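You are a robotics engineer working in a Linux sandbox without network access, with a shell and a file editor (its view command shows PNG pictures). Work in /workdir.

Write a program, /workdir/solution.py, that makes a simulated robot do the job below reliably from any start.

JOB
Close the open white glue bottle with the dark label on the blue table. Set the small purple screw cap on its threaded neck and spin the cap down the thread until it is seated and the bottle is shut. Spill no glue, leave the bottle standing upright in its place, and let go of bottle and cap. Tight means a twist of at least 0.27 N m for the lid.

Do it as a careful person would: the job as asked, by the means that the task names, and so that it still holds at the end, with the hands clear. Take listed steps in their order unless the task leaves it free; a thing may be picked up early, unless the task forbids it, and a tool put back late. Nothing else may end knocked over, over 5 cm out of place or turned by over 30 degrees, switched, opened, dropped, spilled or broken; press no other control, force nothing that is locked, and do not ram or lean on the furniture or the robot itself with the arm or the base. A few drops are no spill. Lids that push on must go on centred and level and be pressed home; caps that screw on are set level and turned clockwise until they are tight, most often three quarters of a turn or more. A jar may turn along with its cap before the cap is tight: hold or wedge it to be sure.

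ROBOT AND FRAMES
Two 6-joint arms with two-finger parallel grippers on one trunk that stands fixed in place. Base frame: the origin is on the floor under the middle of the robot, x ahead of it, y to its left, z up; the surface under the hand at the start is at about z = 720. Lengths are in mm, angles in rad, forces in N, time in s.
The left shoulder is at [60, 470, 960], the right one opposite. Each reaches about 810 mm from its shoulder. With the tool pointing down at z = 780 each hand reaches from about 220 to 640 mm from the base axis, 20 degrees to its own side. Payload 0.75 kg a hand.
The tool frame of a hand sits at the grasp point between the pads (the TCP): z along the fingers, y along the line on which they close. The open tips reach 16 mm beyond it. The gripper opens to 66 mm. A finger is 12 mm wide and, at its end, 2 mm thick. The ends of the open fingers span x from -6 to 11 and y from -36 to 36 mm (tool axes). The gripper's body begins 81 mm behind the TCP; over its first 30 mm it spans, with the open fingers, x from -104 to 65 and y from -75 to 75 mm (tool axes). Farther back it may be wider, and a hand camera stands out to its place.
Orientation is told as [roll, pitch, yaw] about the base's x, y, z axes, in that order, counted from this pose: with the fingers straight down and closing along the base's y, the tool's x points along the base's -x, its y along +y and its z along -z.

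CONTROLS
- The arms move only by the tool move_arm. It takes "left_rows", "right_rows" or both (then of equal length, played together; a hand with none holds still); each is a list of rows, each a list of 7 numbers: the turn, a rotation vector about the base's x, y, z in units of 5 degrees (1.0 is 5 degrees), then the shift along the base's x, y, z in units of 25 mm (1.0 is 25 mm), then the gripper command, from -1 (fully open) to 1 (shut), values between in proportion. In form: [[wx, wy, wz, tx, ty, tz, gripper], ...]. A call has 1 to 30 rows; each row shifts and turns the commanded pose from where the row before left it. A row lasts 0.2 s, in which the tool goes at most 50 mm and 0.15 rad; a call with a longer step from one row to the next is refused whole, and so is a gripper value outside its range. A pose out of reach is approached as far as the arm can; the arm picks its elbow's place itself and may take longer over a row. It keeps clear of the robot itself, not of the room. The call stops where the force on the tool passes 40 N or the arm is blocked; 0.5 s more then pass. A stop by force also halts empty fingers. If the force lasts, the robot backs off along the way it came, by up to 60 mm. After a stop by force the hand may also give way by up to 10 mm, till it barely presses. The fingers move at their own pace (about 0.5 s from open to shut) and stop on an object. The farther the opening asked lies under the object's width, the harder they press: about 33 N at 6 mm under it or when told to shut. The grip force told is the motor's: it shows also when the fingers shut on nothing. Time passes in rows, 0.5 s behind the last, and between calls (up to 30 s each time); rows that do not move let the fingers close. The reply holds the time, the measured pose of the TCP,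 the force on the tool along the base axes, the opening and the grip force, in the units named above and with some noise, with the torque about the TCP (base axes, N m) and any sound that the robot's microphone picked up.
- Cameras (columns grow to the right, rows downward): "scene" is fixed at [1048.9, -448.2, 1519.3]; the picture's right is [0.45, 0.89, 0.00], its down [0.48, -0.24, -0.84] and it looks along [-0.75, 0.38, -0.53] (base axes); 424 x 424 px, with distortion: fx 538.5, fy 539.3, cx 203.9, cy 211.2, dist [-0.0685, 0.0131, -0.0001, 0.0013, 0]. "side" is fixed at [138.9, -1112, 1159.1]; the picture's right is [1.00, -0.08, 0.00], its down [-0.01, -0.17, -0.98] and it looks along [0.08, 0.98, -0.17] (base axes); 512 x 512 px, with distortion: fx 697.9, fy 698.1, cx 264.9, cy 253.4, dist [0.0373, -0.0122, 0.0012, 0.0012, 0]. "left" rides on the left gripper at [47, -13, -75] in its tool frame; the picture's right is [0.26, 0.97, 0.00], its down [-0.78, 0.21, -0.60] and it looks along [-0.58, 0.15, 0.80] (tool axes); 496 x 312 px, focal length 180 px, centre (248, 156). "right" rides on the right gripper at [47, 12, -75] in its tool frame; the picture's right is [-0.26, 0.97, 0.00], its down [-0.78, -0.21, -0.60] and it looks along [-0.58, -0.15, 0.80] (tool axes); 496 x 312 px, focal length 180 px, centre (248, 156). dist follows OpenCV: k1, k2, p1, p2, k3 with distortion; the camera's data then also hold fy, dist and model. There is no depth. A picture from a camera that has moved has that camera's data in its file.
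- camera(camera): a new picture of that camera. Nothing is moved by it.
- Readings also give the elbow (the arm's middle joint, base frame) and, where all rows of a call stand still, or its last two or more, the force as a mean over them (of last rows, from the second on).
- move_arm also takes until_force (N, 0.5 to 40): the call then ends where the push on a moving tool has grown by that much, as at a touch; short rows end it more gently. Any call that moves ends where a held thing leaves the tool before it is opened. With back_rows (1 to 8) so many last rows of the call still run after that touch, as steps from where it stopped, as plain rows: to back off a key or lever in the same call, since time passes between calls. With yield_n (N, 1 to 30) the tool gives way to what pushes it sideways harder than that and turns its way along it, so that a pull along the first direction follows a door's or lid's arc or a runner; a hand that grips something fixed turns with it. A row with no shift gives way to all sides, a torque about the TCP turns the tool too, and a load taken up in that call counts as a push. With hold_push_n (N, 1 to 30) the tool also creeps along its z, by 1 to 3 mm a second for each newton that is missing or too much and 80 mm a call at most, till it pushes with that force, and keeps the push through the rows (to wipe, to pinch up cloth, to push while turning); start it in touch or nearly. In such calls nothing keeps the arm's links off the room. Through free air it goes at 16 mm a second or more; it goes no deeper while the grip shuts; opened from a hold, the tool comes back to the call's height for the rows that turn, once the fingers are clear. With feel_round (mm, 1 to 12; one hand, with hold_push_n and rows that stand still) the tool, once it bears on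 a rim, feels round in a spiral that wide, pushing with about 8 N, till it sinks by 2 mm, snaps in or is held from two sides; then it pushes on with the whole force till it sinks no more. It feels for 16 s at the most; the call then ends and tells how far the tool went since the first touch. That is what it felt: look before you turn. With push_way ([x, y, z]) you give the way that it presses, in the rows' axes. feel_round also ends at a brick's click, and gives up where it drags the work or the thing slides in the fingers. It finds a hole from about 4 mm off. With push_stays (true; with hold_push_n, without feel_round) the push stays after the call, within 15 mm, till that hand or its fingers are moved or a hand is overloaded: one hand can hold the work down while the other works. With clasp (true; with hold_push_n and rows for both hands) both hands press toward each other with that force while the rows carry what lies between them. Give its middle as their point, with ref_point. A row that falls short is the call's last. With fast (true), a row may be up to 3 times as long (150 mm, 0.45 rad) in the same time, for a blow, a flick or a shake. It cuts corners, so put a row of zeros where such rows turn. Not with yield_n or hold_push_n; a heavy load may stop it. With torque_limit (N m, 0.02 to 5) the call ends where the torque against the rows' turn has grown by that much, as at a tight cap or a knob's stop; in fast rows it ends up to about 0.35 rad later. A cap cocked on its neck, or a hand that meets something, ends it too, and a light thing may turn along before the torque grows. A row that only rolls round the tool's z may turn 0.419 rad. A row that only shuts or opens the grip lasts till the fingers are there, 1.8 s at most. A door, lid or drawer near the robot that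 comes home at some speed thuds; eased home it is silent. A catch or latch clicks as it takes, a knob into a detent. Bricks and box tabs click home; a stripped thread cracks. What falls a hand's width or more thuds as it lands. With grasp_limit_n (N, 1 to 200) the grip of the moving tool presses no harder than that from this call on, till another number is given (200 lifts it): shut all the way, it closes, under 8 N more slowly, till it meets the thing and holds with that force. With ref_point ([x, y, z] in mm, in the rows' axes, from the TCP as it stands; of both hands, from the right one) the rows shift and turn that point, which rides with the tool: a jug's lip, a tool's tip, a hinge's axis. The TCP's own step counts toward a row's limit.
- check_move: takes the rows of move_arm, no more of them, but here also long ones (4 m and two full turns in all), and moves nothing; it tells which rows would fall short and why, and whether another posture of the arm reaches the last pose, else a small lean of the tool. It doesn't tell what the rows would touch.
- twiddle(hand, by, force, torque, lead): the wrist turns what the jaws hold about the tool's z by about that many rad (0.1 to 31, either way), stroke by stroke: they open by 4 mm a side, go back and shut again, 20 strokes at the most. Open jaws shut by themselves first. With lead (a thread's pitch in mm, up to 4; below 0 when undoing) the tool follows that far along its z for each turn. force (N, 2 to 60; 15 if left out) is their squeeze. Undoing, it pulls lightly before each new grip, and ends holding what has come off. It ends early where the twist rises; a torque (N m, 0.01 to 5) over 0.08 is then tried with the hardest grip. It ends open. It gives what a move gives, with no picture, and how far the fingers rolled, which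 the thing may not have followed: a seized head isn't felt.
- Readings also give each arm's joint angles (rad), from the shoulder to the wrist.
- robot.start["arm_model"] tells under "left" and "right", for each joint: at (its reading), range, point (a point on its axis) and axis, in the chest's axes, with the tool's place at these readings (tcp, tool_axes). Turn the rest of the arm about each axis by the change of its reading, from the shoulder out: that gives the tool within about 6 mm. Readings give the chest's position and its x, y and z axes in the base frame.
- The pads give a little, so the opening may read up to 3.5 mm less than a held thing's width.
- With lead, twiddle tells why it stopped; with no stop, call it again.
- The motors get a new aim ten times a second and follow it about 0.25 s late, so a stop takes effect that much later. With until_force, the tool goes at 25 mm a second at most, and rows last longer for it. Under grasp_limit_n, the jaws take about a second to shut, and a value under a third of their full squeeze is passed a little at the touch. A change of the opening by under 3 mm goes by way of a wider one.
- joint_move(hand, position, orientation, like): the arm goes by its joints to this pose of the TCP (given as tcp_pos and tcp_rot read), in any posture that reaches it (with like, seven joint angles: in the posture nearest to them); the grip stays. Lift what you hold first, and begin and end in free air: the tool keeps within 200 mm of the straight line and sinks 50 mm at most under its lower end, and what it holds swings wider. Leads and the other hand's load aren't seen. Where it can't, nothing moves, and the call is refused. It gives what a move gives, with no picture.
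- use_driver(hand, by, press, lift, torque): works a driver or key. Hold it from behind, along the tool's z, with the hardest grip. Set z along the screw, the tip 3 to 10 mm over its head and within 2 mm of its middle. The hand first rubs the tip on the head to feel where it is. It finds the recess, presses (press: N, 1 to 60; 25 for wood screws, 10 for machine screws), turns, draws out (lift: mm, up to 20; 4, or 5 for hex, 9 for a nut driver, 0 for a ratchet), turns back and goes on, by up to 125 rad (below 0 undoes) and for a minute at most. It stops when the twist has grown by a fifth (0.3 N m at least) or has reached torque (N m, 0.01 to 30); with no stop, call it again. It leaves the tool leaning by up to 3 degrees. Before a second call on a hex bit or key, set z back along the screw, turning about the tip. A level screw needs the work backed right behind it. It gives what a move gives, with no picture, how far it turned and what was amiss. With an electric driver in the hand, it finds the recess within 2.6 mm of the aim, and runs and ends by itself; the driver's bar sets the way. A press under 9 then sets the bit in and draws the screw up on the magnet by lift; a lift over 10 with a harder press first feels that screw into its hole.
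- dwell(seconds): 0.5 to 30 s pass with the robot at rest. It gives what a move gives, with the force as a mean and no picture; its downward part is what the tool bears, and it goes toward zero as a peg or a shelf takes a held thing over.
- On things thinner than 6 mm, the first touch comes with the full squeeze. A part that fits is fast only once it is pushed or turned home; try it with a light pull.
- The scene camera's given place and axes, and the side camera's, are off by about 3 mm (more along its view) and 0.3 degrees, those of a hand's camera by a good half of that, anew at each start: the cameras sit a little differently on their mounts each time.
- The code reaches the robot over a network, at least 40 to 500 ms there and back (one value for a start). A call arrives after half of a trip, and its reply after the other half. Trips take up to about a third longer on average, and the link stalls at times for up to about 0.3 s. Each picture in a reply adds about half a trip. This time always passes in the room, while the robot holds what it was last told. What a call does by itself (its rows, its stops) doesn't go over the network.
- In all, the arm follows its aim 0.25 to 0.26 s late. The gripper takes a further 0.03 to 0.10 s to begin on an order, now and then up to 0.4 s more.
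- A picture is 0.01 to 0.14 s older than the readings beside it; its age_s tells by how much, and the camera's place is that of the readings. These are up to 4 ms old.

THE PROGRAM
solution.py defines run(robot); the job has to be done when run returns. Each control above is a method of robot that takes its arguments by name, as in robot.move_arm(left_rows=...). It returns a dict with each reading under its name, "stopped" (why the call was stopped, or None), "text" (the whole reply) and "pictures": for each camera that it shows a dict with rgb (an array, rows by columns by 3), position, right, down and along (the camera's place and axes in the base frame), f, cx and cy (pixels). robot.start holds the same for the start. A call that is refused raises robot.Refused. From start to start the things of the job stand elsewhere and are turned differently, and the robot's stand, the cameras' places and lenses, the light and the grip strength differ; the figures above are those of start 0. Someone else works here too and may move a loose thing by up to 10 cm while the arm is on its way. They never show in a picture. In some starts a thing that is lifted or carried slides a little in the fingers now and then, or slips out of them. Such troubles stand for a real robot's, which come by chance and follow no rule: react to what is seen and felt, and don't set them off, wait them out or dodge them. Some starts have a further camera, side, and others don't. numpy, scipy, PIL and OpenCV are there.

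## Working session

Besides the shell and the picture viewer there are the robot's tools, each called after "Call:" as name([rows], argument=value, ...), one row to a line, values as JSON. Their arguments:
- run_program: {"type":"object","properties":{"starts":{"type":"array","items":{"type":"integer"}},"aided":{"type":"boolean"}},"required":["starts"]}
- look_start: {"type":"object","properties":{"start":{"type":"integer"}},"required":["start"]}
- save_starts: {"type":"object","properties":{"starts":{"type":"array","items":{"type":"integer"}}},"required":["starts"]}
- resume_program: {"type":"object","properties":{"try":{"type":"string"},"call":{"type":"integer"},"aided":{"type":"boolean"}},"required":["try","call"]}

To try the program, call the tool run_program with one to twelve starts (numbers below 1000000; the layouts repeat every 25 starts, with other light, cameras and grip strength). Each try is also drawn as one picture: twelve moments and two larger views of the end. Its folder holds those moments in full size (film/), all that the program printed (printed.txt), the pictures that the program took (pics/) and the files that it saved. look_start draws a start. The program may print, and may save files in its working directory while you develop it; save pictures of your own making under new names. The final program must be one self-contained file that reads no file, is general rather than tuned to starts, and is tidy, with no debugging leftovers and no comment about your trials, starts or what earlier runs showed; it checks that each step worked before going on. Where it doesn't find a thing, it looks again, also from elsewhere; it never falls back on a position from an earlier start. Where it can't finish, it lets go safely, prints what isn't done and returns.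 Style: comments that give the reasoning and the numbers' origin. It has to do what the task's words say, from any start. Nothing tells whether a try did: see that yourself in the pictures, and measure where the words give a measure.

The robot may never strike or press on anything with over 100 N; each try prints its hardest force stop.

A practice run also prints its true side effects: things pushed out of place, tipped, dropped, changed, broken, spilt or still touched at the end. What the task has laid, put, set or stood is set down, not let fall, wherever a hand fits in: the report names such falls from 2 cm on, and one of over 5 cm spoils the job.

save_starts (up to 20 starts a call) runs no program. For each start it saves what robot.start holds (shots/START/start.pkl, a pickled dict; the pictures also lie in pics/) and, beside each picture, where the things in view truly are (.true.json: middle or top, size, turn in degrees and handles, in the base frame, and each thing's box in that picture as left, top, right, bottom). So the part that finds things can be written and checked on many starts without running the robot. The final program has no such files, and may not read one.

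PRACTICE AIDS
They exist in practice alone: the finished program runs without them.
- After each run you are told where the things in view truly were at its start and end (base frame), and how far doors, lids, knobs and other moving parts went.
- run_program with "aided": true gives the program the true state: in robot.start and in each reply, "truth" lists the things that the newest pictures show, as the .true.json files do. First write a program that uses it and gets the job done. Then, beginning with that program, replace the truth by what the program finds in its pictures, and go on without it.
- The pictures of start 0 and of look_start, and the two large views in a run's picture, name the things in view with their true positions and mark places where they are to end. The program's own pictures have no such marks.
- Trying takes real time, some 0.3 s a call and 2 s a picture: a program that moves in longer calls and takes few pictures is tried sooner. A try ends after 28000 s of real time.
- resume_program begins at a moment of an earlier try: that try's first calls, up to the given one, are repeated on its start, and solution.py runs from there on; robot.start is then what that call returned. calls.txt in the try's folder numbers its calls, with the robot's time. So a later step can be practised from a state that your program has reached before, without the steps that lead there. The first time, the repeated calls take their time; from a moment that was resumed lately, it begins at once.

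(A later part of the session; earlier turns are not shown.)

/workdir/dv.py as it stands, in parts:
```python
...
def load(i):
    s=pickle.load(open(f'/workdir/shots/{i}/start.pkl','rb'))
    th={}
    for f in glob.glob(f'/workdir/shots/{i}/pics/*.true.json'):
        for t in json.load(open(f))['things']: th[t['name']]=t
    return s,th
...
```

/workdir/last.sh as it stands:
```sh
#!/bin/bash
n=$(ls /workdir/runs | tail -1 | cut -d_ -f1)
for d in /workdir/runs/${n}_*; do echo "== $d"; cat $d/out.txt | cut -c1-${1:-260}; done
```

```bash
cd /workdir; grep -E "==|EVENT|STOPPED|refused|Trace|reach|sound|twist| on " <(./last.sh 200); echo; cat runs/013_start4/out.txt | cut -c1-175
```

```text
== /workdir/runs/013_start0
   #87 STOPPED move_arm stopped in row 5 (right hand): it sank and bears again, or is held from two sides; the commanded pose is now the measured one
#87 on 166.82 | [318.6 -27.2 890.5] z [1.2 1.4] F 1 3 1 Tz 0.02 w 27.9 30.5 <322 -25 885 y172 t1> <322 -26 807 y87 t1>
#107 167s twist 0.39
#110 172s twist 0.42
#113 177s twist 0.40
#116 182s twist 0.26
#119 188s twist 0.51
== /workdir/runs/013_start1
#70 on 164.78 | [320.5 -41.  890.1] z [-0.   0.4] F 2 5 10 Tz -0.03 w 28.5 32.5 <319 -45 884 y180 t0> <319 -45 806 y-65 t0>
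#90 130s twist 0.37
#93 135s twist 0.43
== /workdir/runs/013_start2
   #99 STOPPED move_arm stopped in row 5 (right hand): it sank and bears again, or is held from two sides; the commanded pose is now the measured one
#99 on 163.96 | [324.1 -41.9 887.7] z [-0.2  1.1] F 5 7 4 Tz -0.01 w 28.1 29.4 <326 -43 885 y180 t2> <324 -42 807 y-64 t2>
#119 171s twist 0.36
#122 176s twist 0.42
== /workdir/runs/013_start3
#99 on 163.62 | [283.  -20.7 890.3] z [0.3 0.4] F 2 1 8 Tz 0.0 w 27.9 32.2 <279 -20 885 y179 t0> <280 -20 807 y84 t0>
#119 155s twist 0.31
#122 159s twist 0.41
#125 163s twist 0.34
#128 168s twist 0.49
== /workdir/runs/013_start4
#102 on 186.05 | [325.6 -34.5 910.6] z [0.9 0.7] F -4 -11 15 Tz -0.09 w 28.1 28.0 <328 -36 908 y179 t1> <333 -39 807 y119 t1>
   #110 STOPPED move_arm stopped in row 5 (right hand): it sank and bears again, or is held from two sides; the commanded pose is now the measured one
#110 on 163.21 | [330.3 -39.2 887.8] z [0.6 2. ] F 2 4 2 Tz -0.02 w 28.1 28.6 <333 -41 885 y179 t1> <332 -40 807 y119 t1>
#130 215s twist 0.30
#133 221s twist 0.34
#136 227s twist 0.41
#139 234s twist 0.50
   #150 move_arm {'left hand out of reach, approached as far as the arm can': "row 1 (row 1: the arm can't take that pose from this posture; short by 0.0 mm and 0.087 rad)"}
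== /workdir/runs/013_start5
#94 on 162.97 | [316.   -1.2 890.7] z [0.6 0.6] F 4 9 11 Tz -0.02 w 28.4 21.4 <311 -3 885 y180 t0> <311 -3 807 y89 t0>
#114 150s twist 0.33
#117 155s twist 0.34
#120 160s twist 0.35
#123 165s twist 0.49

#24 29s calibrated 12 [170.  216.1 351.7 340.4 148.4 322.8 304.9 350.1 362.7 215.2 284.6 302.9] [-0.3 -0.1  0.   0.1  3.4  1.3  1.5  1.   0.3  1.7  1.  -0.4] [ 0.6 -0.7  0.5 -
#24 30s found bottle [492.7 130.2 806.5] y-145 t0.0 ERR [-7.3  0.2  0.5] y-0 tt0 cap [453.8 -69.8 735.9] y-13 t0.0 ERR [-6.2  0.2  0.9] tt0
#24 31s turn by top bottle [492.7 130.2 806.5] y172 t0.0 ERR [-7.3  0.2  0.5] y-43 tt0
#32 40s stayed? bottle [492.1 131.  806.5] y-145 t0.0 ERR [-7.9  1.   0.5] y0 tt0
#37 at top | [492.2 131.6 881.6] z [-0.2  0.1] F 2 -4 -0 Tz -0.03 w 65.9 0.1 <460 -70 735 y180 t0> <500 130 806 y-145 t0>
#41 47s stayed? bottle [492.1 130.8 806.3] y-145 t0.0 ERR [-7.9  0.8  0.3] y-0 tt0
#43 pinched | [492.5 132.2 881.6] z [-0.1 -0. ] F 14 -12 4 Tz 0.0 w 23.5 28.3 <460 -70 735 y180 t0> <500 131 807 y-145 t0>
#44 lifted | [491.6 133.2 885.7] z [-0.5  0.1] F -8 6 -9 Tz 0.02 w 23.5 28.3 <460 -70 735 y180 t0> <499 132 811 y-145 t0>
#45 lifted | [492.8 132.2 891.9] z [-0.2 -0. ] F -10 8 -8 Tz -0.01 w 23.5 28.8 <460 -70 735 y180 t0> <501 131 817 y-145 t0>
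#46 carried | [495.7 131.1 889.3] z [-0.1  0.2] F 7 -4 2 Tz 0.05 w 23.0 26.8 <460 -70 735 y180 t0> <504 131 814 y167 t0>
#47 set down bottle [491.5 133.  806.5] y172 t0.0 ERR [-9.5 -0.  -0.5] y5 tt1 | [493.6 132.5 882.2] z [-0.4  0.5] F 22 -16 4 Tz 0.02 w 23.0 27.4 <460 -70 735 y180 t0> <501 133
#56 68s sought bottle [493.1 133.8 807.4] y-15 t0.0 ERR [-6.9  0.8  1.4] y-2 tt0
#56 68s hold [ 49.5  48.7 108.7  38.2 -67.  -15.2]
#60 73s stayed? bottle [493.1 133.6 807.3] y165 t0.0 ERR [-6.9  0.6  1.3] y-2 tt0
#61 down 7.76 | [500.9 130.3 941.6] z [ 54.9 -14.5] F 2 -1 6 Tz -0.07 w 65.9 0.0 <460 -70 735 y180 t0> <500 133 806 y167 t0>
#64 76s stayed? bottle [493.1 133.6 807.3] y165 t0.0 ERR [-6.9  0.6  1.3] y-2 tt0
#65 down 3.18 | [500.6 128.5 809.7] z [ 54.8 -14.7] F -7 8 10 Tz -0.02 w 65.9 0.0 <460 -70 735 y180 t0> <500 133 806 y167 t0>
#68 79s stayed? bottle [493.2 133.5 807.3] y165 t0.0 ERR [-6.8  0.5  1.3] y-2 tt0
#72 held 2.65 | [500.8 132.5 811.3] z [ 54.9 -14.3] F 4 -4 -6 Tz 0.01 w 38.3 27.9 <460 -70 735 y180 t0> <500 134 807 y167 t0>
#72 83s work spot bottle [320.  -40.  806.5] y116 t0.0 ERR [-180.  -174.    -0.5] y-51 tt0
#73 lifted | [499.3 133.6 815.6] z [ 54.8 -14.3] F 7 -8 -18 Tz -0.04 w 38.3 28.6 <460 -70 735 y180 t0> <499 135 811 y167 t1>
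#74 lifted | [500.2 133.1 819.8] z [ 54.9 -14.3] F -1 1 -12 Tz -0.09 w 38.3 28.4 <460 -70 735 y180 t0> <500 134 815 y167 t0>
#76 carried | [323.  -46.6 818. ] z [ 25.8 -50.5] F -4 11 5 Tz 0.03 w 38.1 28.1 <460 -70 735 y180 t0> <326 -35 810 y119 t4>
#80 set down bottle [319.7 -43.3 806.5] y116 t0.0 ERR [-7.3 -5.3 -1.5] y-2 tt3 | [323.8 -48.3 815.5] z [ 25.5 -50.8] F -2 -3 6 Tz 0.1 w 38.1 28.3 <460 -70 735 y180 t0> <327 -3
#81 eased | [325.4 -45.2 809.2] z [ 26.1 -50.4] F 2 -2 5 Tz -0.07 w 48.3 0.3 <460 -70 735 y180 t0> <329 -42 806 y118 t0>
#83 regripped | [324.7 -45.  808. ] z [ 25.9 -50.5] F -2 2 8 Tz 0.09 w 39.4 27.9 <460 -70 735 y180 t0> <331 -40 807 y119 t0>
#86 104s cap look cap [454.8 -69.3 735.9] y-9 t0.0 ERR [-5.2  0.7  0.9] tt0
#88 107s cap look cap [456.  -69.5 735. ] y-6 t0.0 ERR [-4.   0.5  0. ] tt0
#90 110s cap look cap [457.4 -68.9 735. ] y25 t0.0 ERR [-2.6  1.1 -0. ] tt0
#93 cap gripped [2.3 0.3 4.5] cap [455.7 -67.2 735. ] y11 t0.0 ERR [-2.3  0.8  0. ] tt0 | [457.5 -65.9 739.6] z [0.3 0.5] F 4 5 4 Tz -0.04 w 28.4 28.4 <458 -68 735 y179 t0> <3
#97 123s in hand [ 0.4  0.1 -0.8  0.   0.  -0. ] cap [320.5 -47.1 939.1] y0 t0.7 ERR [-4.5 -0.1 -1.9] tt1
#97 123s body bottle [326.  -40.9 806.5] y118 t0.3 ERR [-6.  -0.9 -0.5] y-1 tt0
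#97 123s mouth [0.4] bottle [325.8 -40.8 806.5] y118 t0.3 ERR [-6.2 -0.8 -0.5] y-1 tt0
#100 above [-1.3  0.5 17.4] | [326.8 -39.2 915. ] z [0.3 0.6] F 3 3 6 Tz -0.01 w 28.4 28.4 <329 -40 912 y179 t0> <332 -40 807 y119 t0>
#101 enter [-0.5  1.1 13.2] | [327.6 -38.5 910.8] z [0.6 0.8] F -6 -8 6 Tz -0.03 w 28.4 27.9 <330 -40 908 y179 t1> <332 -40 807 y119 t0>
   #102 move_arm {'the right tool went since the first touch': [-2.3, 4.0, 0.0]}
#102 on 186.05 | [325.6 -34.5 910.6] z [0.9 0.7] F -4 -11 15 Tz -0.09 w 28.1 28.0 <328 -36 908 y179 t1> <333 -39 807 y119 t1>
#105 154s in hand [ 0.5  0.1 -0.9  0.   0.  -0. ] cap [324.3 -39.4 939.2] y0 t0.3 ERR [-4.7  0.6 -1.8] tt0
#105 154s body bottle [327.  -40.1 806.6] y119 t0.4 ERR [-6.  -1.1 -0.4] y0 tt0
#105 154s mouth [0.6] bottle [327.  -39.8 806.6] y119 t0.4 ERR [-6.  -0.8 -0.4] y0 tt0
#108 above [-0.5  3.1 17.6] | [328.8 -35.  915.2] z [0.6 1.4] F 14 22 -0 Tz 0.02 w 28.1 27.6 <332 -37 912 y179 t1> <333 -39 807 y119 t0>
#109 enter [ 1.7  5.  13.5] | [330.9 -33.2 911.1] z [0.9 2.1] F 8 12 16 Tz -0.01 w 28.1 28.1 <333 -34 908 y179 t1> <333 -39 807 y119 t0>
   #110 STOPPED move_arm stopped in row 5 (right hand): it sank and bears again, or is held from two sides; the commanded pose is now the measured one
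   #110 move_arm {'the right tool went since the first touch': [-0.8, -6.1, -23.5], 'stopped in row 5 (right hand)': 'it sank and bears again, or is held from two sides; the c
#110 on 163.21 | [330.3 -39.2 887.8] z [0.6 2. ] F 2 4 2 Tz -0.02 w 28.1 28.6 <333 -41 885 y179 t1> <332 -40 807 y119 t1>
#115 wound cap [328.9 -41.3 884.5] y1 t0.0 ERR [-4.1 -1.3 -0.5] tt1 | [328.9 -38.6 909.2] z [0.8 0.9] F 2 3 5 Tz -0.07 w 52.1 0.0 <333 -40 885 y179 t1> <332 -40 807 y119 t1>
#117 at cap [-0.3  0.7  1.1] | [329.2 -42.  887.4] z [ 0.2 -0. ] F -4 -9 1 Tz 0.04 w 52.1 0.1 <333 -40 885 y179 t1> <332 -40 807 y119 t1>
#119 gripped | [328.3 -41.3 886.6] z [ 0.1 -0. ] F -6 -11 2 Tz 0.0 w 28.6 25.1 <333 -41 885 y-180 t1> <332 -40 807 y119 t1>
#120 pressed | [328.4 -40.5 886.8] z [0.2 0.1] F 6 10 14 Tz -0.01 w 28.6 24.9 <333 -40 885 y-180 t1> <333 -39 807 y119 t1>
#121 turn 0.80 | [328.7 -40.4 885.9] z [0.4 0.2] F -4 -8 8 Tz 0.06 w 28.6 25.1 <333 -40 884 y135 t1> <333 -39 807 y119 t1>
#122 turn 1.60 | [328.3 -40.5 885.4] z [ 0.3 -0. ] F -10 -17 5 Tz 0.03 w 28.6 24.9 <333 -40 884 y89 t1> <332 -40 807 y119 t1>
#123 turn 2.40 | [328.6 -40.1 884.7] z [0.4 0.1] F 1 1 11 Tz 0.12 w 28.6 24.8 <333 -40 883 y43 t0> <333 -40 807 y119 t0>
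#124 turn 3.20 | [329.3 -39.8 884.5] z [0.4 0.2] F 1 2 10 Tz 0.11 w 28.6 24.8 <333 -39 882 y-2 t0> <333 -39 807 y119 t0>
#125 turn 4.00 | [329.5 -40.  883.4] z [0.5 0.2] F 7 11 15 Tz 0.08 w 28.6 24.4 <333 -39 882 y-48 t0> <333 -39 807 y119 t0>
#126 turn 4.15 | [329.4 -40.1 883.4] z [0.5 0.2] F 0 -1 9 Tz 0.03 w 28.6 24.8 <333 -39 882 y-57 t0> <333 -39 807 y119 t0>
#127 turn 4.30 | [329.3 -40.3 883.2] z [0.5 0.2] F -6 -11 7 Tz 0.2 w 28.6 24.8 <333 -39 882 y-65 t0> <333 -39 807 y119 t0>
#128 turn 4.45 | [329.1 -40.4 883.2] z [0.5 0.1] F -6 -10 5 Tz 0.3 w 28.6 24.6 <333 -39 882 y-73 t0> <333 -39 807 y119 t0>
#130 215s twist 0.30
#131 turn 4.60 | [329.1 -40.4 882.9] z [0.5 0.1] F -6 -11 6 Tz 0.36 w 28.4 24.6 <333 -39 882 y-78 t0> <333 -39 806 y119 t0>
#133 221s twist 0.34
#134 turn 4.75 | [328.7 -39.9 882.7] z [0.4 0.1] F -7 -12 4 Tz 0.39 w 28.1 23.8 <333 -39 882 y-81 t0> <333 -39 807 y117 t0>
#136 227s twist 0.41
#137 turn 4.90 | [328.3 -39.2 882.6] z [0.4 0.1] F -1 -2 8 Tz 0.54 w 28.1 23.3 <332 -38 882 y-88 t0> <332 -38 807 y114 t0>
#139 234s twist 0.50
#140 released | [327.9 -39.2 882.5] z [0.4 0.1] F 3 6 1 Tz 0.0 w 52.1 0.0 <332 -38 882 y-88 t0> <332 -38 807 y114 t0>
#143 lifted | [326.9 -46.7 825.2] z [ 26.  -50.5] F 5 -10 -9 Tz 0.03 w 39.2 26.5 <333 -41 882 y-87 t0> <333 -41 807 y115 t0>
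#145 carried | [495.6 127.2 823.4] z [ 54.2 -17.1] F -8 6 8 Tz -0.01 w 39.2 26.5 <500 128 882 y-42 t1> <500 129 807 y160 t1>
#149 set down bottle [499.2 129.  806.5] y165 t0.0 ERR [-2.8  1.   0.5] y4 tt0 | [498.3 126.3 822.2] z [ 54.4 -17. ] F -2 1 16 Tz 0.05 w 39.2 27.0 <502 128 882 y-41 t0> <502 1
   #150 move_arm {'left hand out of reach, approached as far as the arm can': "row 1 (row 1: the arm can't take that pose from this posture; short by 0.0 mm and 0.087 rad)"}
#158 270s sought bottle [495.1 128.4 807.2] y-21 t0.0 ERR [-6.9  0.4  1.2] y-2 tt0
#165 275s stayed? bottle [494.7 128.3 807. ] y159 t0.0 ERR [-7.3  0.3  1. ] y-2 tt0
#169 at top | [494.6 129.  882.8] z [-0.  0.] F 24 -18 -1 Tz 0.04 w 65.9 0.1 <502 128 882 y-41 t0> <502 128 806 y161 t0>
#173 281s stayed? bottle [495.  128.5 806.9] y160 t0.0 ERR [-7.   0.5  0.9] y-1 tt0
#175 pinched | [494.  128.9 883.6] z [0.4 0. ] F 3 -2 -1 Tz -0.04 w 28.1 27.8 <503 128 882 y-41 t0> <502 128 807 y161 t0>
#176 lifted | [492.2 129.4 888.4] z [-0.1  0.2] F 2 -1 -12 Tz 0.0 w 28.1 27.6 <501 129 886 y-41 t1> <500 129 811 y161 t1>
#177 lifted | [495.3 128.3 896.9] z [0.6 0. ] F 25 -20 -2 Tz -0.01 w 28.1 27.6 <504 128 895 y-41 t0> <504 128 820 y161 t0>
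#179 carried | [490.2 128.1 891.3] z [0.  0.4] F 20 -17 -5 Tz -0.05 w 28.1 27.5 <498 127 889 y14 t0> <498 127 814 y-144 t0>
#181 set down bottle [491.9 131.8 806.5] y-145 t0.0 ERR [-7.1  1.8 -0.5] y-1 tt0 | [491.6 131.  882.7] z [0.  0.4] F -2 3 9 Tz 0.03 w 28.1 27.8 <499 130 882 y14 t0> <499 130 8
#190 305s sought bottle [491.8 131.  807. ] y37 t0.0 ERR [-7.2  1.   1. ] y1 tt0
```

```bash
cd /workdir && cat > slides.py <<'EOF'
import sys,pickle,glob
import numpy as np
from scipy.spatial.transform import Rotation
np.set_printoptions(precision=0,suppress=True,linewidth=200)
for f in sorted(glob.glob(f'runs/{sys.argv[1]}*/log.pkl')):
    L=pickle.load(open(f,'rb')); print(f.split('/')[1], 'side' if 'side' in L[0][2]['pictures'] else 'NO SIDE')
    last={}
    for i,(n,k,r) in enumerate(L):
        if 't' not in r: continue
        for a in('left','right'):
            w=r[a+'_gripper_width']
            if r[a+'_finger_force']<4 or w<15:
                if a in last and r[a+'_finger_force']>4: print('  #%d %s LOST'%(i,a))
                last.pop(a,None); continue
            R=Rotation.from_euler('xyz',r[a+'_tcp_rot']).as_matrix()@np.diag([-1.,1,-1])
            name='lid' if 26<w<32 else 'glue bottle'
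            t=[t for t in r.get('truth',[]) if t['name']==name]
            if not t: continue
            p=(np.array(t[0]['centre'])-r[a+'_tcp_pos'])@R
            if a in last and np.linalg.norm(p-last[a][0])>2.9: print('  #%d t=%.0f %s %s slid'%(i,r['t'],a,name),p-last[a][0],'tilt',last[a][1],'->',t[0]['tilt'],'z',t[0]['centre'][2],'w',w,r[a+'_finger_force'])
            last[a]=(p,t[0]['tilt'])
EOF
python3 slides.py 013; for s in 0 2 5; do echo == $s; grep -vE "turn [0-9]|twist|stayed|cap look" runs/013_start$s/out.txt | cut -c1-150; done
```

```text
013_start0 side
013_start1 side
  #43 t=58 left glue bottle slid [12. -4.  9.] tilt 0 -> 3 z 807.0 w 39.1 32.8
  #99 t=153 left glue bottle slid [ -4.   2. -10.] tilt 0 -> 0 z 807.0 w 39.1 30.9
  #100 t=156 left glue bottle slid [-1.  3. -2.] tilt 0 -> 1 z 807.0 w 39.1 29.8
  #101 t=157 left glue bottle slid [ 8. -0.  2.] tilt 1 -> 2 z 807.0 w 39.4 31.5
013_start2 side
  #43 t=54 left glue bottle slid [ 2. -5. -0.] tilt 0 -> 0 z 816.0 w 23.2 29.5
  #74 t=90 left glue bottle slid [1. 2. 3.] tilt 0 -> 1 z 813.0 w 38.4 29.9
  #113 t=161 right lid slid [ 3. -2. -1.] tilt 1 -> 1 z 883.0 w 28.5 23.3
  #128 t=190 left glue bottle slid [-0. -2. -2.] tilt 1 -> 1 z 824.0 w 38.4 30.5
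  #160 t=229 left lid slid [-3.  4. -1.] tilt 1 -> 0 z 892.0 w 28.1 29.0
013_start3 side
  #44 t=57 left glue bottle slid [-3.  1. -1.] tilt 1 -> 1 z 815.0 w 23.3 32.1
  #72 t=90 left glue bottle slid [ 1. -3. -2.] tilt 1 -> 3 z 811.0 w 38.2 30.6
  #134 t=187 left glue bottle slid [1. 3. 0.] tilt 0 -> 1 z 821.0 w 39.1 32.1
013_start4 side
  #46 t=70 left glue bottle slid [ 6. -6.  0.] tilt 0 -> 0 z 814.0 w 23.0 26.8
  #75 t=112 left glue bottle slid [  4.  10. -11.] tilt 0 -> 4 z 810.0 w 38.1 27.4
  #143 t=254 left glue bottle slid [18. -1.  2.] tilt 0 -> 0 z 807.0 w 39.2 26.5
  #144 t=261 left glue bottle slid [-3. -9.  8.] tilt 0 -> 1 z 807.0 w 39.2 26.8
  #178 t=315 left lid slid [-7.  3.  0.] tilt 0 -> 0 z 889.0 w 28.1 27.4
013_start5 side
  #105 t=131 right lid slid [-3.  1. -0.] tilt 0 -> 0 z 884.0 w 28.6 20.9
  #106 t=133 right lid slid [-2.  2. -1.] tilt 0 -> 0 z 884.0 w 28.6 21.3
  #107 t=135 right lid slid [2. 2. 0.] tilt 0 -> 1 z 883.0 w 28.6 21.6
  #108 t=137 right lid slid [ 3.  1. -0.] tilt 1 -> 1 z 883.0 w 28.6 21.9
  #109 t=139 right lid slid [ 3. -1.  0.] tilt 1 -> 1 z 882.0 w 28.6 21.5
== 0
#24 34s calibrated 12 [185.  148.5 257.5 249.4 114.2 303.2 264.7 297.6 319.3 156.1 237.2 264. ] [-0.5 -0.3 -0.   1.9  0.6  1.5 -0.   1.   0.2  2.3  3.
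#24 36s found bottle [321.6 -25.4 806.5] y35 t0.0 ERR [-2.4 -0.4  0.5] y-2 tt0 cap [ 357.7 -120.3  735.2] y11 t0.0 ERR [-2.3 -0.3  0.2] tt0
#24 36s turn by top bottle [321.6 -25.4 806.5] y88 t0.0 ERR [-2.4 -0.4  0.5] y51 tt0
#33 at top | [320.4 -25.9 883. ] z [-0.2 -0.2] F 1 4 6 Tz 0.0 w 66.1 0.0 <360 -120 735 y-180 t0> <324 -25 806 y37 t0>
#39 pinched | [319.6 -26.8 878.8] z [-0.4 -0.4] F -3 -5 2 Tz -0.01 w 23.6 32.2 <360 -120 735 y-180 t0> <324 -25 807 y38 t0>
#40 lifted | [319.3 -27.4 883.9] z [-0.8 -0.9] F -6 -10 -8 Tz -0.02 w 23.6 32.3 <360 -120 735 y-180 t0> <323 -26 812 y38 t1>
#41 lifted | [319.  -27.8 883.5] z [-0.8 -0.9] F 10 16 -1 Tz 0.04 w 23.6 32.6 <360 -120 735 y-180 t0> <323 -27 811 y38 t1>
#42 lifted | [320.1 -27.5 883.8] z [-0.5 -0.8] F -2 -3 -9 Tz -0.01 w 23.6 32.6 <360 -120 735 y-180 t0> <324 -26 812 y38 t0>
#43 carried | [322.1 -24.6 888. ] z [ 0.3 -0.3] F 4 6 -7 Tz -0.05 w 23.6 31.8 <360 -120 735 y-180 t0> <326 -22 816 y88 t1>
#45 set down bottle [321.3 -24.8 806.5] y88 t0.0 ERR [-2.7  0.2 -0.5] y0 tt0 | [321.  -26.6 878.9] z [ 0.  -0.5] F 5 10 12 Tz 0.05 w 23.6 32.2 <360 -1
#54 77s sought bottle [320.8 -25.5 806.8] y87 t0.0 ERR [-3.2 -0.5  0.8] y-1 tt0
#54 77s hold [ 49.2  51.3 101.8 -52.2 -63.7  19.4]
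#59 down 5.82 | [317.6 -31.2 929.4] z [ -2.3 -56.6] F 4 -3 7 Tz 0.11 w 66.1 0.1 <360 -120 735 y-180 t0> <324 -25 806 y88 t0>
#63 down 0.90 | [320.3 -34.  809.2] z [ -2.3 -56.7] F -6 9 10 Tz 0.03 w 66.1 0.0 <360 -120 735 y-180 t0> <324 -25 806 y88 t0>
#68 held 2.00 | [320.9 -35.4 808.8] z [ -2.4 -56.8] F -4 7 7 Tz -0.02 w 38.3 31.7 <360 -120 735 y-180 t0> <322 -25 807 y87 t1>
#68 91s work spot bottle [321.1 -25.5 806.5] y88 t0.0 ERR [-0.9 -0.5 -0.5] y1 tt1
#78 cap gripped [-0.7 -0.2  3.7] cap [ 357.4 -121.6  735. ] y-6 t0.0 ERR [-2.6 -1.6  0. ] tt0 | [ 357.  -122.2  738.7] z [ 0.1 -0.2] F -4 -4 5 Tz 0.04
#82 113s in hand [ 0.4  0.1  1.7 -0.  -0.   0. ] cap [321.4 -26.4 943.8] y-0 t0.4 ERR [-2.6 -1.4  2.8] tt1
#82 113s body bottle [319.5 -27.  806.5] y90 t0.0 ERR [-2.5 -1.  -0.5] y3 tt1
#82 113s mouth [0.6] bottle [317.9 -27.5 806.5] y90 t0.0 ERR [-4.1 -1.5 -0.5] y3 tt1
#85 above [ 0.8  1.2 17.7] | [318.2 -26.8 914.4] z [ 0.2 -0.1] F 9 14 -1 Tz -0.01 w 27.9 30.1 <321 -25 908 y172 t1> <322 -26 807 y87 t1>
#86 enter [ 2.   2.3 17.2] | [319.4 -25.8 913.9] z [0.7 0.7] F 7 12 18 Tz 0.04 w 27.9 30.1 <322 -24 908 y172 t0> <322 -26 807 y87 t1>
   #87 STOPPED move_arm stopped in row 5 (right hand): it sank and bears again, or is held from two sides; the commanded pose is now the measured one
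   #87 move_arm {'the right tool went since the first touch': [-1.0, -1.1, -23.3], 'stopped in row 5 (right hand)': 'it sank and bears again, or is he
#87 on 166.82 | [318.6 -27.2 890.5] z [1.2 1.4] F 1 3 1 Tz 0.02 w 27.9 30.5 <322 -25 885 y172 t1> <322 -26 807 y87 t1>
#92 wound cap [318.9 -26.4 884.5] y7 t0.0 ERR [-3.1 -0.4 -0.5] tt0 | [317.7 -26.7 901.4] z [0.1 0.1] F 1 3 6 Tz -0.01 w 51.8 0.1 <322 -26 885 y172 t0>
#94 at cap [-0.2 -0.1 -0.2] | [319.1 -26.3 888.7] z [0.1 0.1] F 2 4 6 Tz 0.02 w 51.8 0.0 <322 -26 885 y172 t0> <323 -26 807 y87 t0>
#96 gripped | [319.4 -26.7 887.9] z [-0.1  0.2] F 0 3 7 Tz 0.0 w 28.4 25.1 <322 -26 885 y172 t0> <323 -26 807 y87 t0>
#97 pressed | [319.7 -26.6 887.8] z [-0.1  0.3] F 4 7 12 Tz 0.0 w 28.4 25.1 <322 -25 885 y172 t0> <323 -26 807 y87 t0>
#120 released | [319.6 -25.6 883.5] z [0.3 0.2] F 3 4 0 Tz 0.03 w 52.0 0.1 <323 -25 882 y-93 t0> <323 -25 807 y85 t0>
#130 204s sought bottle [319.8 -25.3 806.9] y86 t0.0 ERR [-3.2 -0.3  0.9] y1 tt0
#141 at top | [320.1 -24.8 883.4] z [ 0.1 -0. ] F 12 21 -1 Tz 0.07 w 66.1 0.0 <323 -25 882 y-93 t0> <323 -25 806 y85 t0>
#147 pinched | [319.  -26.6 884.3] z [-0.2 -0. ] F -2 -2 -2 Tz -0.01 w 27.9 31.4 <322 -25 882 y-93 t0> <322 -26 807 y85 t0>
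#148 lifted | [318.8 -27.  890. ] z [-0.6 -0.6] F -1 -1 -12 Tz -0.02 w 27.9 31.9 <321 -26 888 y-93 t1> <321 -27 813 y85 t1>
#149 lifted | [318.5 -27.6 891.5] z [-0.5 -0.3] F 7 14 -7 Tz -0.04 w 27.9 31.7 <321 -27 889 y-93 t0> <321 -27 814 y85 t0>
#150 carried | [319.5 -25.8 891.4] z [-0.3 -0.1] F -5 -10 0 Tz 0.04 w 27.9 31.3 <322 -25 889 y-143 t0> <322 -25 814 y35 t0>
#152 set down bottle [321.8 -25.7 806.5] y35 t0.0 ERR [-1.2 -1.7 -0.5] y1 tt0 | [320.7 -25.1 884.2] z [-0.2  0. ] F 2 1 3 Tz 0.02 w 27.9 31.7 <324 -24
#161 242s sought bottle [320.5 -25.  807.1] y33 t0.0 ERR [-2.5 -0.   1.1] y-1 tt0
== 2
#24 28s calibrated 12 [166.3 150.9 272.5 291.8 169.8 300.2 278.6 356.2 280.5 240.1 319.9 299.3] [-1.  -0.3  0.3  2.3  1.2  0.1  0.7  1.4 -0.4 -0.1 -3.
#24 29s found bottle [326.2 148.7 806.5] y5 t0.0 ERR [-2.8  0.7  0.5] y-1 tt0 cap [457.8 -68.4 735.7] y-14 t0.0 ERR [-2.2  1.6  0.7] tt0
#24 29s turn by top bottle [326.2 148.7 806.5] y-70 t0.0 ERR [-2.8  0.7  0.5] y-76 tt0
#33 at top | [326.1 148.2 883.8] z [-0.1  0.1] F 1 -2 6 Tz 0.0 w 66.1 0.0 <460 -70 735 y-180 t0> <329 148 806 y6 t0>
#39 pinched | [325.1 148.8 881.2] z [-0.2  0.2] F -0 0 4 Tz 0.01 w 23.2 29.7 <460 -70 735 y-180 t0> <329 148 807 y6 t0>
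#40 lifted | [325.4 148.6 886.5] z [-0.6  0.6] F -1 2 -10 Tz -0.06 w 23.2 29.5 <460 -70 735 y-180 t0> <329 149 812 y6 t0>
#41 lifted | [322.7 151.  885.2] z [-1.1  1. ] F 10 -13 -7 Tz 0.0 w 23.2 29.8 <460 -70 735 y-180 t0> <326 152 810 y6 t1>
#42 lifted | [325.9 148.1 889.2] z [-0.  0.] F 2 -3 -9 Tz -0.01 w 23.2 29.8 <460 -70 735 y-180 t0> <330 147 814 y6 t0>
#44 carried | [325.9 151.  890.2] z [0.3 0.3] F 11 -12 -6 Tz -0.03 w 22.8 29.8 <460 -70 735 y-180 t0> <329 150 815 y-70 t0>
#46 set down bottle [325.8 148.5 806.5] y-71 t0.0 ERR [-3.2 -0.5 -0.5] y-1 tt0 | [325.8 149.6 881.5] z [-0.   0.3] F -2 4 4 Tz 0.02 w 22.8 29.9 <460 -
#55 65s sought bottle [326.3 147.5 806.5] y109 t0.0 ERR [-1.7 -0.5  0.5] y-1 tt0
#55 65s hold [ 36.2  43.7 136.2 -38.1 -83.1  -0.1]
#60 down 2.26 | [330.5 141.6 935.2] z [ 18.1 -53.8] F -0 -2 8 Tz 0.13 w 65.7 0.0 <460 -70 735 y-180 t0> <328 148 806 y-70 t0>
#64 down 5.53 | [333.9 138.9 808.5] z [ 19.1 -53.5] F -3 4 11 Tz -0.1 w 65.7 0.1 <460 -70 735 y-180 t0> <328 148 806 y-70 t0>
#71 held 2.82 | [327.6 140.5 811.4] z [ 19.5 -53.3] F -2 -0 -5 Tz 0.1 w 38.4 30.1 <460 -70 735 y-180 t0> <327 148 807 y-71 t0>
#71 78s work spot bottle [320.  -40.  806.5] y-63 t0.0 ERR [  -7.  -188.    -0.5] y8 tt0
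#72 lifted | [325.3 142.3 816.9] z [ 19.6 -53.1] F 4 -1 -19 Tz -0.03 w 38.4 30.1 <460 -70 735 y-180 t0> <325 150 812 y-71 t1>
#73 lifted | [325.6 140.4 820.5] z [ 19.2 -53.4] F -3 1 -12 Tz -0.02 w 38.4 30.0 <460 -70 735 y-180 t0> <326 148 816 y-71 t0>
#74 carried | [323.1 -47.  818. ] z [ 25.5 -50.6] F -4 12 7 Tz -0.08 w 38.4 29.9 <460 -70 735 y-180 t0> <322 -40 813 y-64 t1>
#76 set down bottle [320.  -40.5 806.5] y-63 t0.0 ERR [-1.   0.5 -0.5] y1 tt0 | [323.1 -48.7 811.5] z [ 25.8 -50.6] F -5 9 8 Tz 0.08 w 38.4 30.2 <460 
#77 eased | [323.8 -49.8 813.1] z [ 25.9 -50.6] F -3 4 8 Tz 0.07 w 47.5 0.0 <460 -70 735 y-180 t0> <322 -41 806 y-64 t0>
#79 regripped | [324.  -50.1 813.5] z [ 25.9 -50.6] F -4 7 9 Tz 0.1 w 38.4 30.3 <460 -70 735 y-180 t0> <322 -42 807 y-64 t0>
#90 cap gripped [-0.  -0.5  3.7] cap [461.3 -70.2 735.1] y2 t0.0 ERR [0.3 0.8 0.1] tt0 | [460.9 -69.8 738.7] z [ 0.2 -0. ] F -4 -5 4 Tz -0.04 w 28.1 2
#94 110s in hand [-0.3 -0.   0.2 -0.  -0.   0. ] cap [322.9 -41.7 939.7] y0 t0.2 ERR [-1.1  1.3 -1.3] tt0
#94 110s body bottle [320.9 -40.6 806.5] y-63 t0.1 ERR [-1.1  1.4  0.5] y1 tt0
#94 110s mouth [0.7] bottle [320.5 -40.5 806.5] y-63 t0.1 ERR [-1.5  1.5  0.5] y1 tt0
#97 above [-0.9  0.2 18.1] | [319.4 -40.1 914.8] z [0.4 0.2] F 3 4 7 Tz 0.01 w 28.1 29.0 <321 -41 912 y179 t0> <322 -42 806 y-64 t0>
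#98 enter [ 0.7  2.1 14. ] | [320.9 -38.3 910.8] z [0.5 0.5] F 5 8 17 Tz -0.07 w 28.1 29.9 <322 -40 908 y179 t1> <323 -42 807 y-64 t0>
   #99 STOPPED move_arm stopped in row 5 (right hand): it sank and bears again, or is held from two sides; the commanded pose is now the measured one
   #99 move_arm {'the right tool went since the first touch': [3.4, -3.4, -22.9], 'stopped in row 5 (right hand)': 'it sank and bears again, or is hel
#99 on 163.96 | [324.1 -41.9 887.7] z [-0.2  1.1] F 5 7 4 Tz -0.01 w 28.1 29.4 <326 -43 885 y180 t2> <324 -42 807 y-64 t2>
#104 wound cap [323.4 -41.9 884.5] y3 t0.0 ERR [-2.6  1.1 -0.5] tt2 | [319.8 -39.2 900.2] z [ 0.2 -0.1] F 2 4 6 Tz -0.04 w 52.1 0.1 <326 -43 885 y180 
#106 at cap [ 0.8 -0.3  0.7] | [322.6 -41.6 887.8] z [-0.3  0. ] F 1 3 5 Tz 0.01 w 52.1 0.0 <326 -43 885 y180 t2> <324 -42 807 y-64 t2>
#108 gripped | [323.3 -41.9 886.1] z [-0.3  0. ] F -3 -4 4 Tz 0.0 w 28.5 23.8 <325 -43 885 y180 t2> <324 -42 807 y-64 t2>
#109 pressed | [323.6 -41.7 886.1] z [-0.2  0.1] F 2 4 13 Tz 0.0 w 28.5 22.6 <326 -43 885 y180 t2> <324 -42 807 y-64 t2>
#123 released | [323.3 -42.3 879.7] z [ 0.1 -0.3] F -2 -4 3 Tz 0.04 w 52.4 0.0 <325 -42 882 y-79 t1> <324 -41 807 y-64 t1>
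#126 lifted | [326.2 -49.6 815.4] z [ 25.9 -50.6] F 4 -10 -16 Tz -0.01 w 38.4 30.4 <326 -42 884 y-79 t2> <324 -41 809 y-64 t2>
#127 lifted | [325.9 -49.9 822.7] z [ 25.4 -50.9] F 4 -12 -15 Tz 0.1 w 38.4 30.0 <325 -42 891 y-79 t1> <324 -41 816 y-65 t1>
#128 carried | [334.6 137.4 830.6] z [ 19.8 -53.4] F 5 -6 -17 Tz 0.07 w 38.4 30.5 <335 146 899 y-85 t1> <334 146 824 y-71 t1>
#131 set down bottle [324.5 148.6 806.5] y-70 t0.0 ERR [-4.5  1.6 -1.5] y1 tt1 | [329.3 138.4 814.2] z [ 19.3 -53.5] F 2 -4 3 Tz 0.09 w 38.4 29.9 <330
#140 203s sought bottle [324.8 148.3 806.4] y109 t0.0 ERR [-2.2  0.3  0.4] y-0 tt0
#152 at top | [324.8 148.1 881.6] z [-0.1  0.2] F 6 -7 -4 Tz 0.0 w 66.1 0.0 <327 148 882 y-86 t0> <327 148 806 y-71 t0>
#158 pinched | [324.6 147.6 882.5] z [ 0.2 -0. ] F 5 -5 -1 Tz -0.04 w 28.1 29.1 <328 148 882 y-86 t0> <328 148 807 y-71 t0>
#159 lifted | [323.1 148.9 889.7] z [-0.   0.2] F 1 -0 -12 Tz -0.06 w 28.1 28.9 <327 149 889 y-86 t1> <326 150 814 y-72 t1>
#161 carried | [327.8 149.2 892.4] z [-0.2  0.5] F -6 8 -1 Tz 0.02 w 28.1 28.6 <330 149 892 y-10 t0> <330 149 817 y4 t0>
#163 set down bottle [325.5 148.3 806.5] y5 t0.0 ERR [-2.5  0.3 -0.5] y1 tt0 | [325.9 148.1 882. ] z [0.1 0.2] F 1 -3 9 Tz 0.05 w 28.1 29.3 <328 148 8
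#172 237s sought bottle [325.1 148.5 806.6] y4 t0.0 ERR [-2.9  0.5  0.6] y-0 tt0
== 5
#24 31s calibrated 12 [ 22.6 176.8 320.3 316.7 148.9 334.5 319.7 383.9 339.3 237.5 307.7 317.4] [ 0.1 -0.1 -0.1 -0.2 -0.3 -1.3  0.  -0.1  0.1  0.6 -1.
#24 33s found bottle [314.   -0.5 806.5] y19 t0.0 ERR [1.  0.5 0.5] y-3 tt0 cap [ 411.2 -119.8  735.6] y-12 t0.0 ERR [1.2 0.2 0.6] tt0
#24 34s turn by top bottle [314.   -0.5 806.5] y88 t0.0 ERR [1.  0.5 0.5] y66 tt0
#37 at top | [313.2  -0.9 878.9] z [-0.1  0.2] F 10 -19 2 Tz 0.04 w 66.0 0.1 <410 -120 735 y-180 t0> <313 -1 806 y22 t0>
#43 pinched | [313.   -0.7 879.1] z [-0.1  0.2] F 10 -19 2 Tz 0.01 w 25.0 20.9 <410 -120 735 y-180 t0> <312 -1 807 y22 t1>
#44 lifted | [312.3   0.3 883.5] z [-0.5  0.6] F -6 8 -10 Tz -0.01 w 23.9 22.7 <410 -120 735 y-180 t0> <311 1 810 y22 t1>
#45 lifted | [313.1  -0.2 884.5] z [-0.2  0.5] F 8 -14 -5 Tz 0.03 w 23.9 21.6 <410 -120 735 y-180 t0> <312 0 811 y21 t0>
#46 lifted | [313.4  -0.1 885.6] z [-0.2  0.5] F -3 5 -10 Tz 0.03 w 23.9 21.6 <410 -120 735 y-180 t0> <312 0 812 y21 t0>
#48 carried | [312.1  -3.  890. ] z [-0.3 -0.2] F -2 3 -9 Tz -0.05 w 23.9 21.8 <410 -120 735 y-180 t0> <311 -4 816 y89 t0>
#52 set down bottle [315.1  -1.1 806.5] y88 t0.0 ERR [ 3.1  0.9 -0.5] y-1 tt0 | [313.6  -1.8 880.5] z [ 0.  -0.1] F 4 -6 -5 Tz 0.0 w 23.8 22.2 <410 -1
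#61 75s sought bottle [312.1  -1.  807.4] y90 t0.1 ERR [ 1.1 -0.   1.4] y1 tt0
#61 75s hold [ 48.   48.5 109.4 -46.2 -65.7  17.4]
#66 down 3.12 | [309.9  -6.5 934.6] z [ -0.4 -56.7] F 3 -2 7 Tz 0.07 w 65.8 0.0 <410 -120 735 y-180 t0> <311 -1 806 y89 t0>
#70 down 1.12 | [311.5  -9.9 809.2] z [ -0.5 -56.8] F -6 8 10 Tz 0.03 w 65.8 0.0 <410 -120 735 y-180 t0> <311 -1 806 y89 t0>
#75 held 1.99 | [312.4 -10.7 809.1] z [ -0.5 -56.8] F -6 8 9 Tz 0.05 w 38.4 21.2 <410 -120 735 y-180 t0> <311 -2 807 y89 t0>
#75 87s work spot bottle [312.   -0.8 806.5] y89 t0.0 ERR [ 1.   1.2 -0.5] y0 tt0
#85 cap gripped [3.3 0.3 7.7] cap [ 413.3 -120.7  735. ] y-1 t0.0 ERR [ 3.3 -0.7  0. ] tt0 | [ 415.8 -118.6  742.8] z [0.5 0.3] F 2 2 7 Tz -0.03 w 28.
#89 107s in hand [-0.2 -0.1  0.1  0.  -0.   0. ] cap [311.9  -1.8 939.3] y-0 t0.2 ERR [ 1.9  0.2 -1.7] tt0
#89 107s body bottle [313.2  -3.3 806.5] y90 t0.4 ERR [ 1.2 -0.3  0.5] y1 tt0
#89 107s mouth [0.6] bottle [312.6  -3.  806.5] y90 t0.4 ERR [ 0.6 -0.   0.5] y1 tt0
#92 above [ 0.4  0.2 19. ] | [316.   -0.8 919.7] z [0.6 0.3] F 2 3 6 Tz -0.05 w 28.4 21.0 <311 -3 914 y179 t0> <312 -3 806 y89 t0>
#93 enter [-0.6 -0.   6.8] | [315.   -1.1 907.6] z [0.6 0.3] F 3 4 5 Tz 0.01 w 28.4 20.7 <310 -3 902 y180 t0> <312 -3 806 y89 t0>
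#94 on 162.97 | [316.   -1.2 890.7] z [0.6 0.6] F 4 9 11 Tz -0.02 w 28.4 21.4 <311 -3 885 y180 t0> <311 -3 807 y89 t0>
#99 wound cap [313.8  -3.4 884.5] y-11 t0.0 ERR [ 2.8 -0.4  0.5] tt0 | [313.   -3.2 900.2] z [-0.  -0.2] F 3 3 6 Tz -0.02 w 52.4 0.1 <311 -3 884 y180 
#101 at cap [ 0.2 -0.3  1.2] | [313.6  -3.1 887.3] z [-0.1  0. ] F 1 3 5 Tz 0.02 w 52.4 0.1 <311 -3 884 y180 t0> <311 -3 806 y89 t0>
#103 gripped | [314.2  -2.9 884.1] z [0.1 0.1] F -1 -1 4 Tz -0.04 w 28.6 21.3 <311 -3 884 y180 t0> <311 -3 806 y89 t0>
#104 pressed | [314.6  -2.7 884. ] z [0.3 0.2] F 7 15 15 Tz -0.02 w 28.6 21.2 <312 -3 884 y180 t0> <311 -3 806 y89 t0>
#124 released | [314.3  -2.5 879.3] z [0.3 0.4] F 4 7 1 Tz 0.02 w 52.1 0.2 <312 -2 882 y-84 t0> <312 -2 807 y87 t0>
#134 181s sought bottle [312.7  -1.2 807.2] y89 t0.0 ERR [0.7 0.8 1.2] y2 tt0
#143 at top | [312.7  -1.2 883.3] z [0.1 0. ] F -10 21 -1 Tz 0.03 w 66.0 0.1 <312 -2 882 y-84 t0> <312 -2 806 y87 t0>
#149 pinched | [313.2  -2.4 883.9] z [ 0.3 -0.1] F -4 8 3 Tz -0.04 w 28.4 21.0 <312 -2 882 y-84 t0> <312 -2 807 y87 t0>
#150 lifted | [313.8  -3.7 892.9] z [0.2 0.1] F -3 7 -10 Tz -0.01 w 28.4 21.4 <312 -4 891 y-84 t0> <312 -3 816 y87 t0>
#152 carried | [312.5   0.9 887.2] z [-0.1  0.2] F 14 -26 -4 Tz 0.02 w 28.4 21.2 <312 1 885 y-152 t0> <312 1 810 y20 t0>
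#154 set down bottle [314.3  -1.3 806.5] y19 t0.0 ERR [ 2.3 -0.3 -0.5] y0 tt0 | [313.8  -1.1 883.8] z [-0.  -0.4] F -4 8 6 Tz 0.0 w 28.4 21.6 <313 -1 
#163 209s sought bottle [313.4   0.1 807.2] y17 t0.0 ERR [1.4 0.1 1.2] y-2 tt0
```

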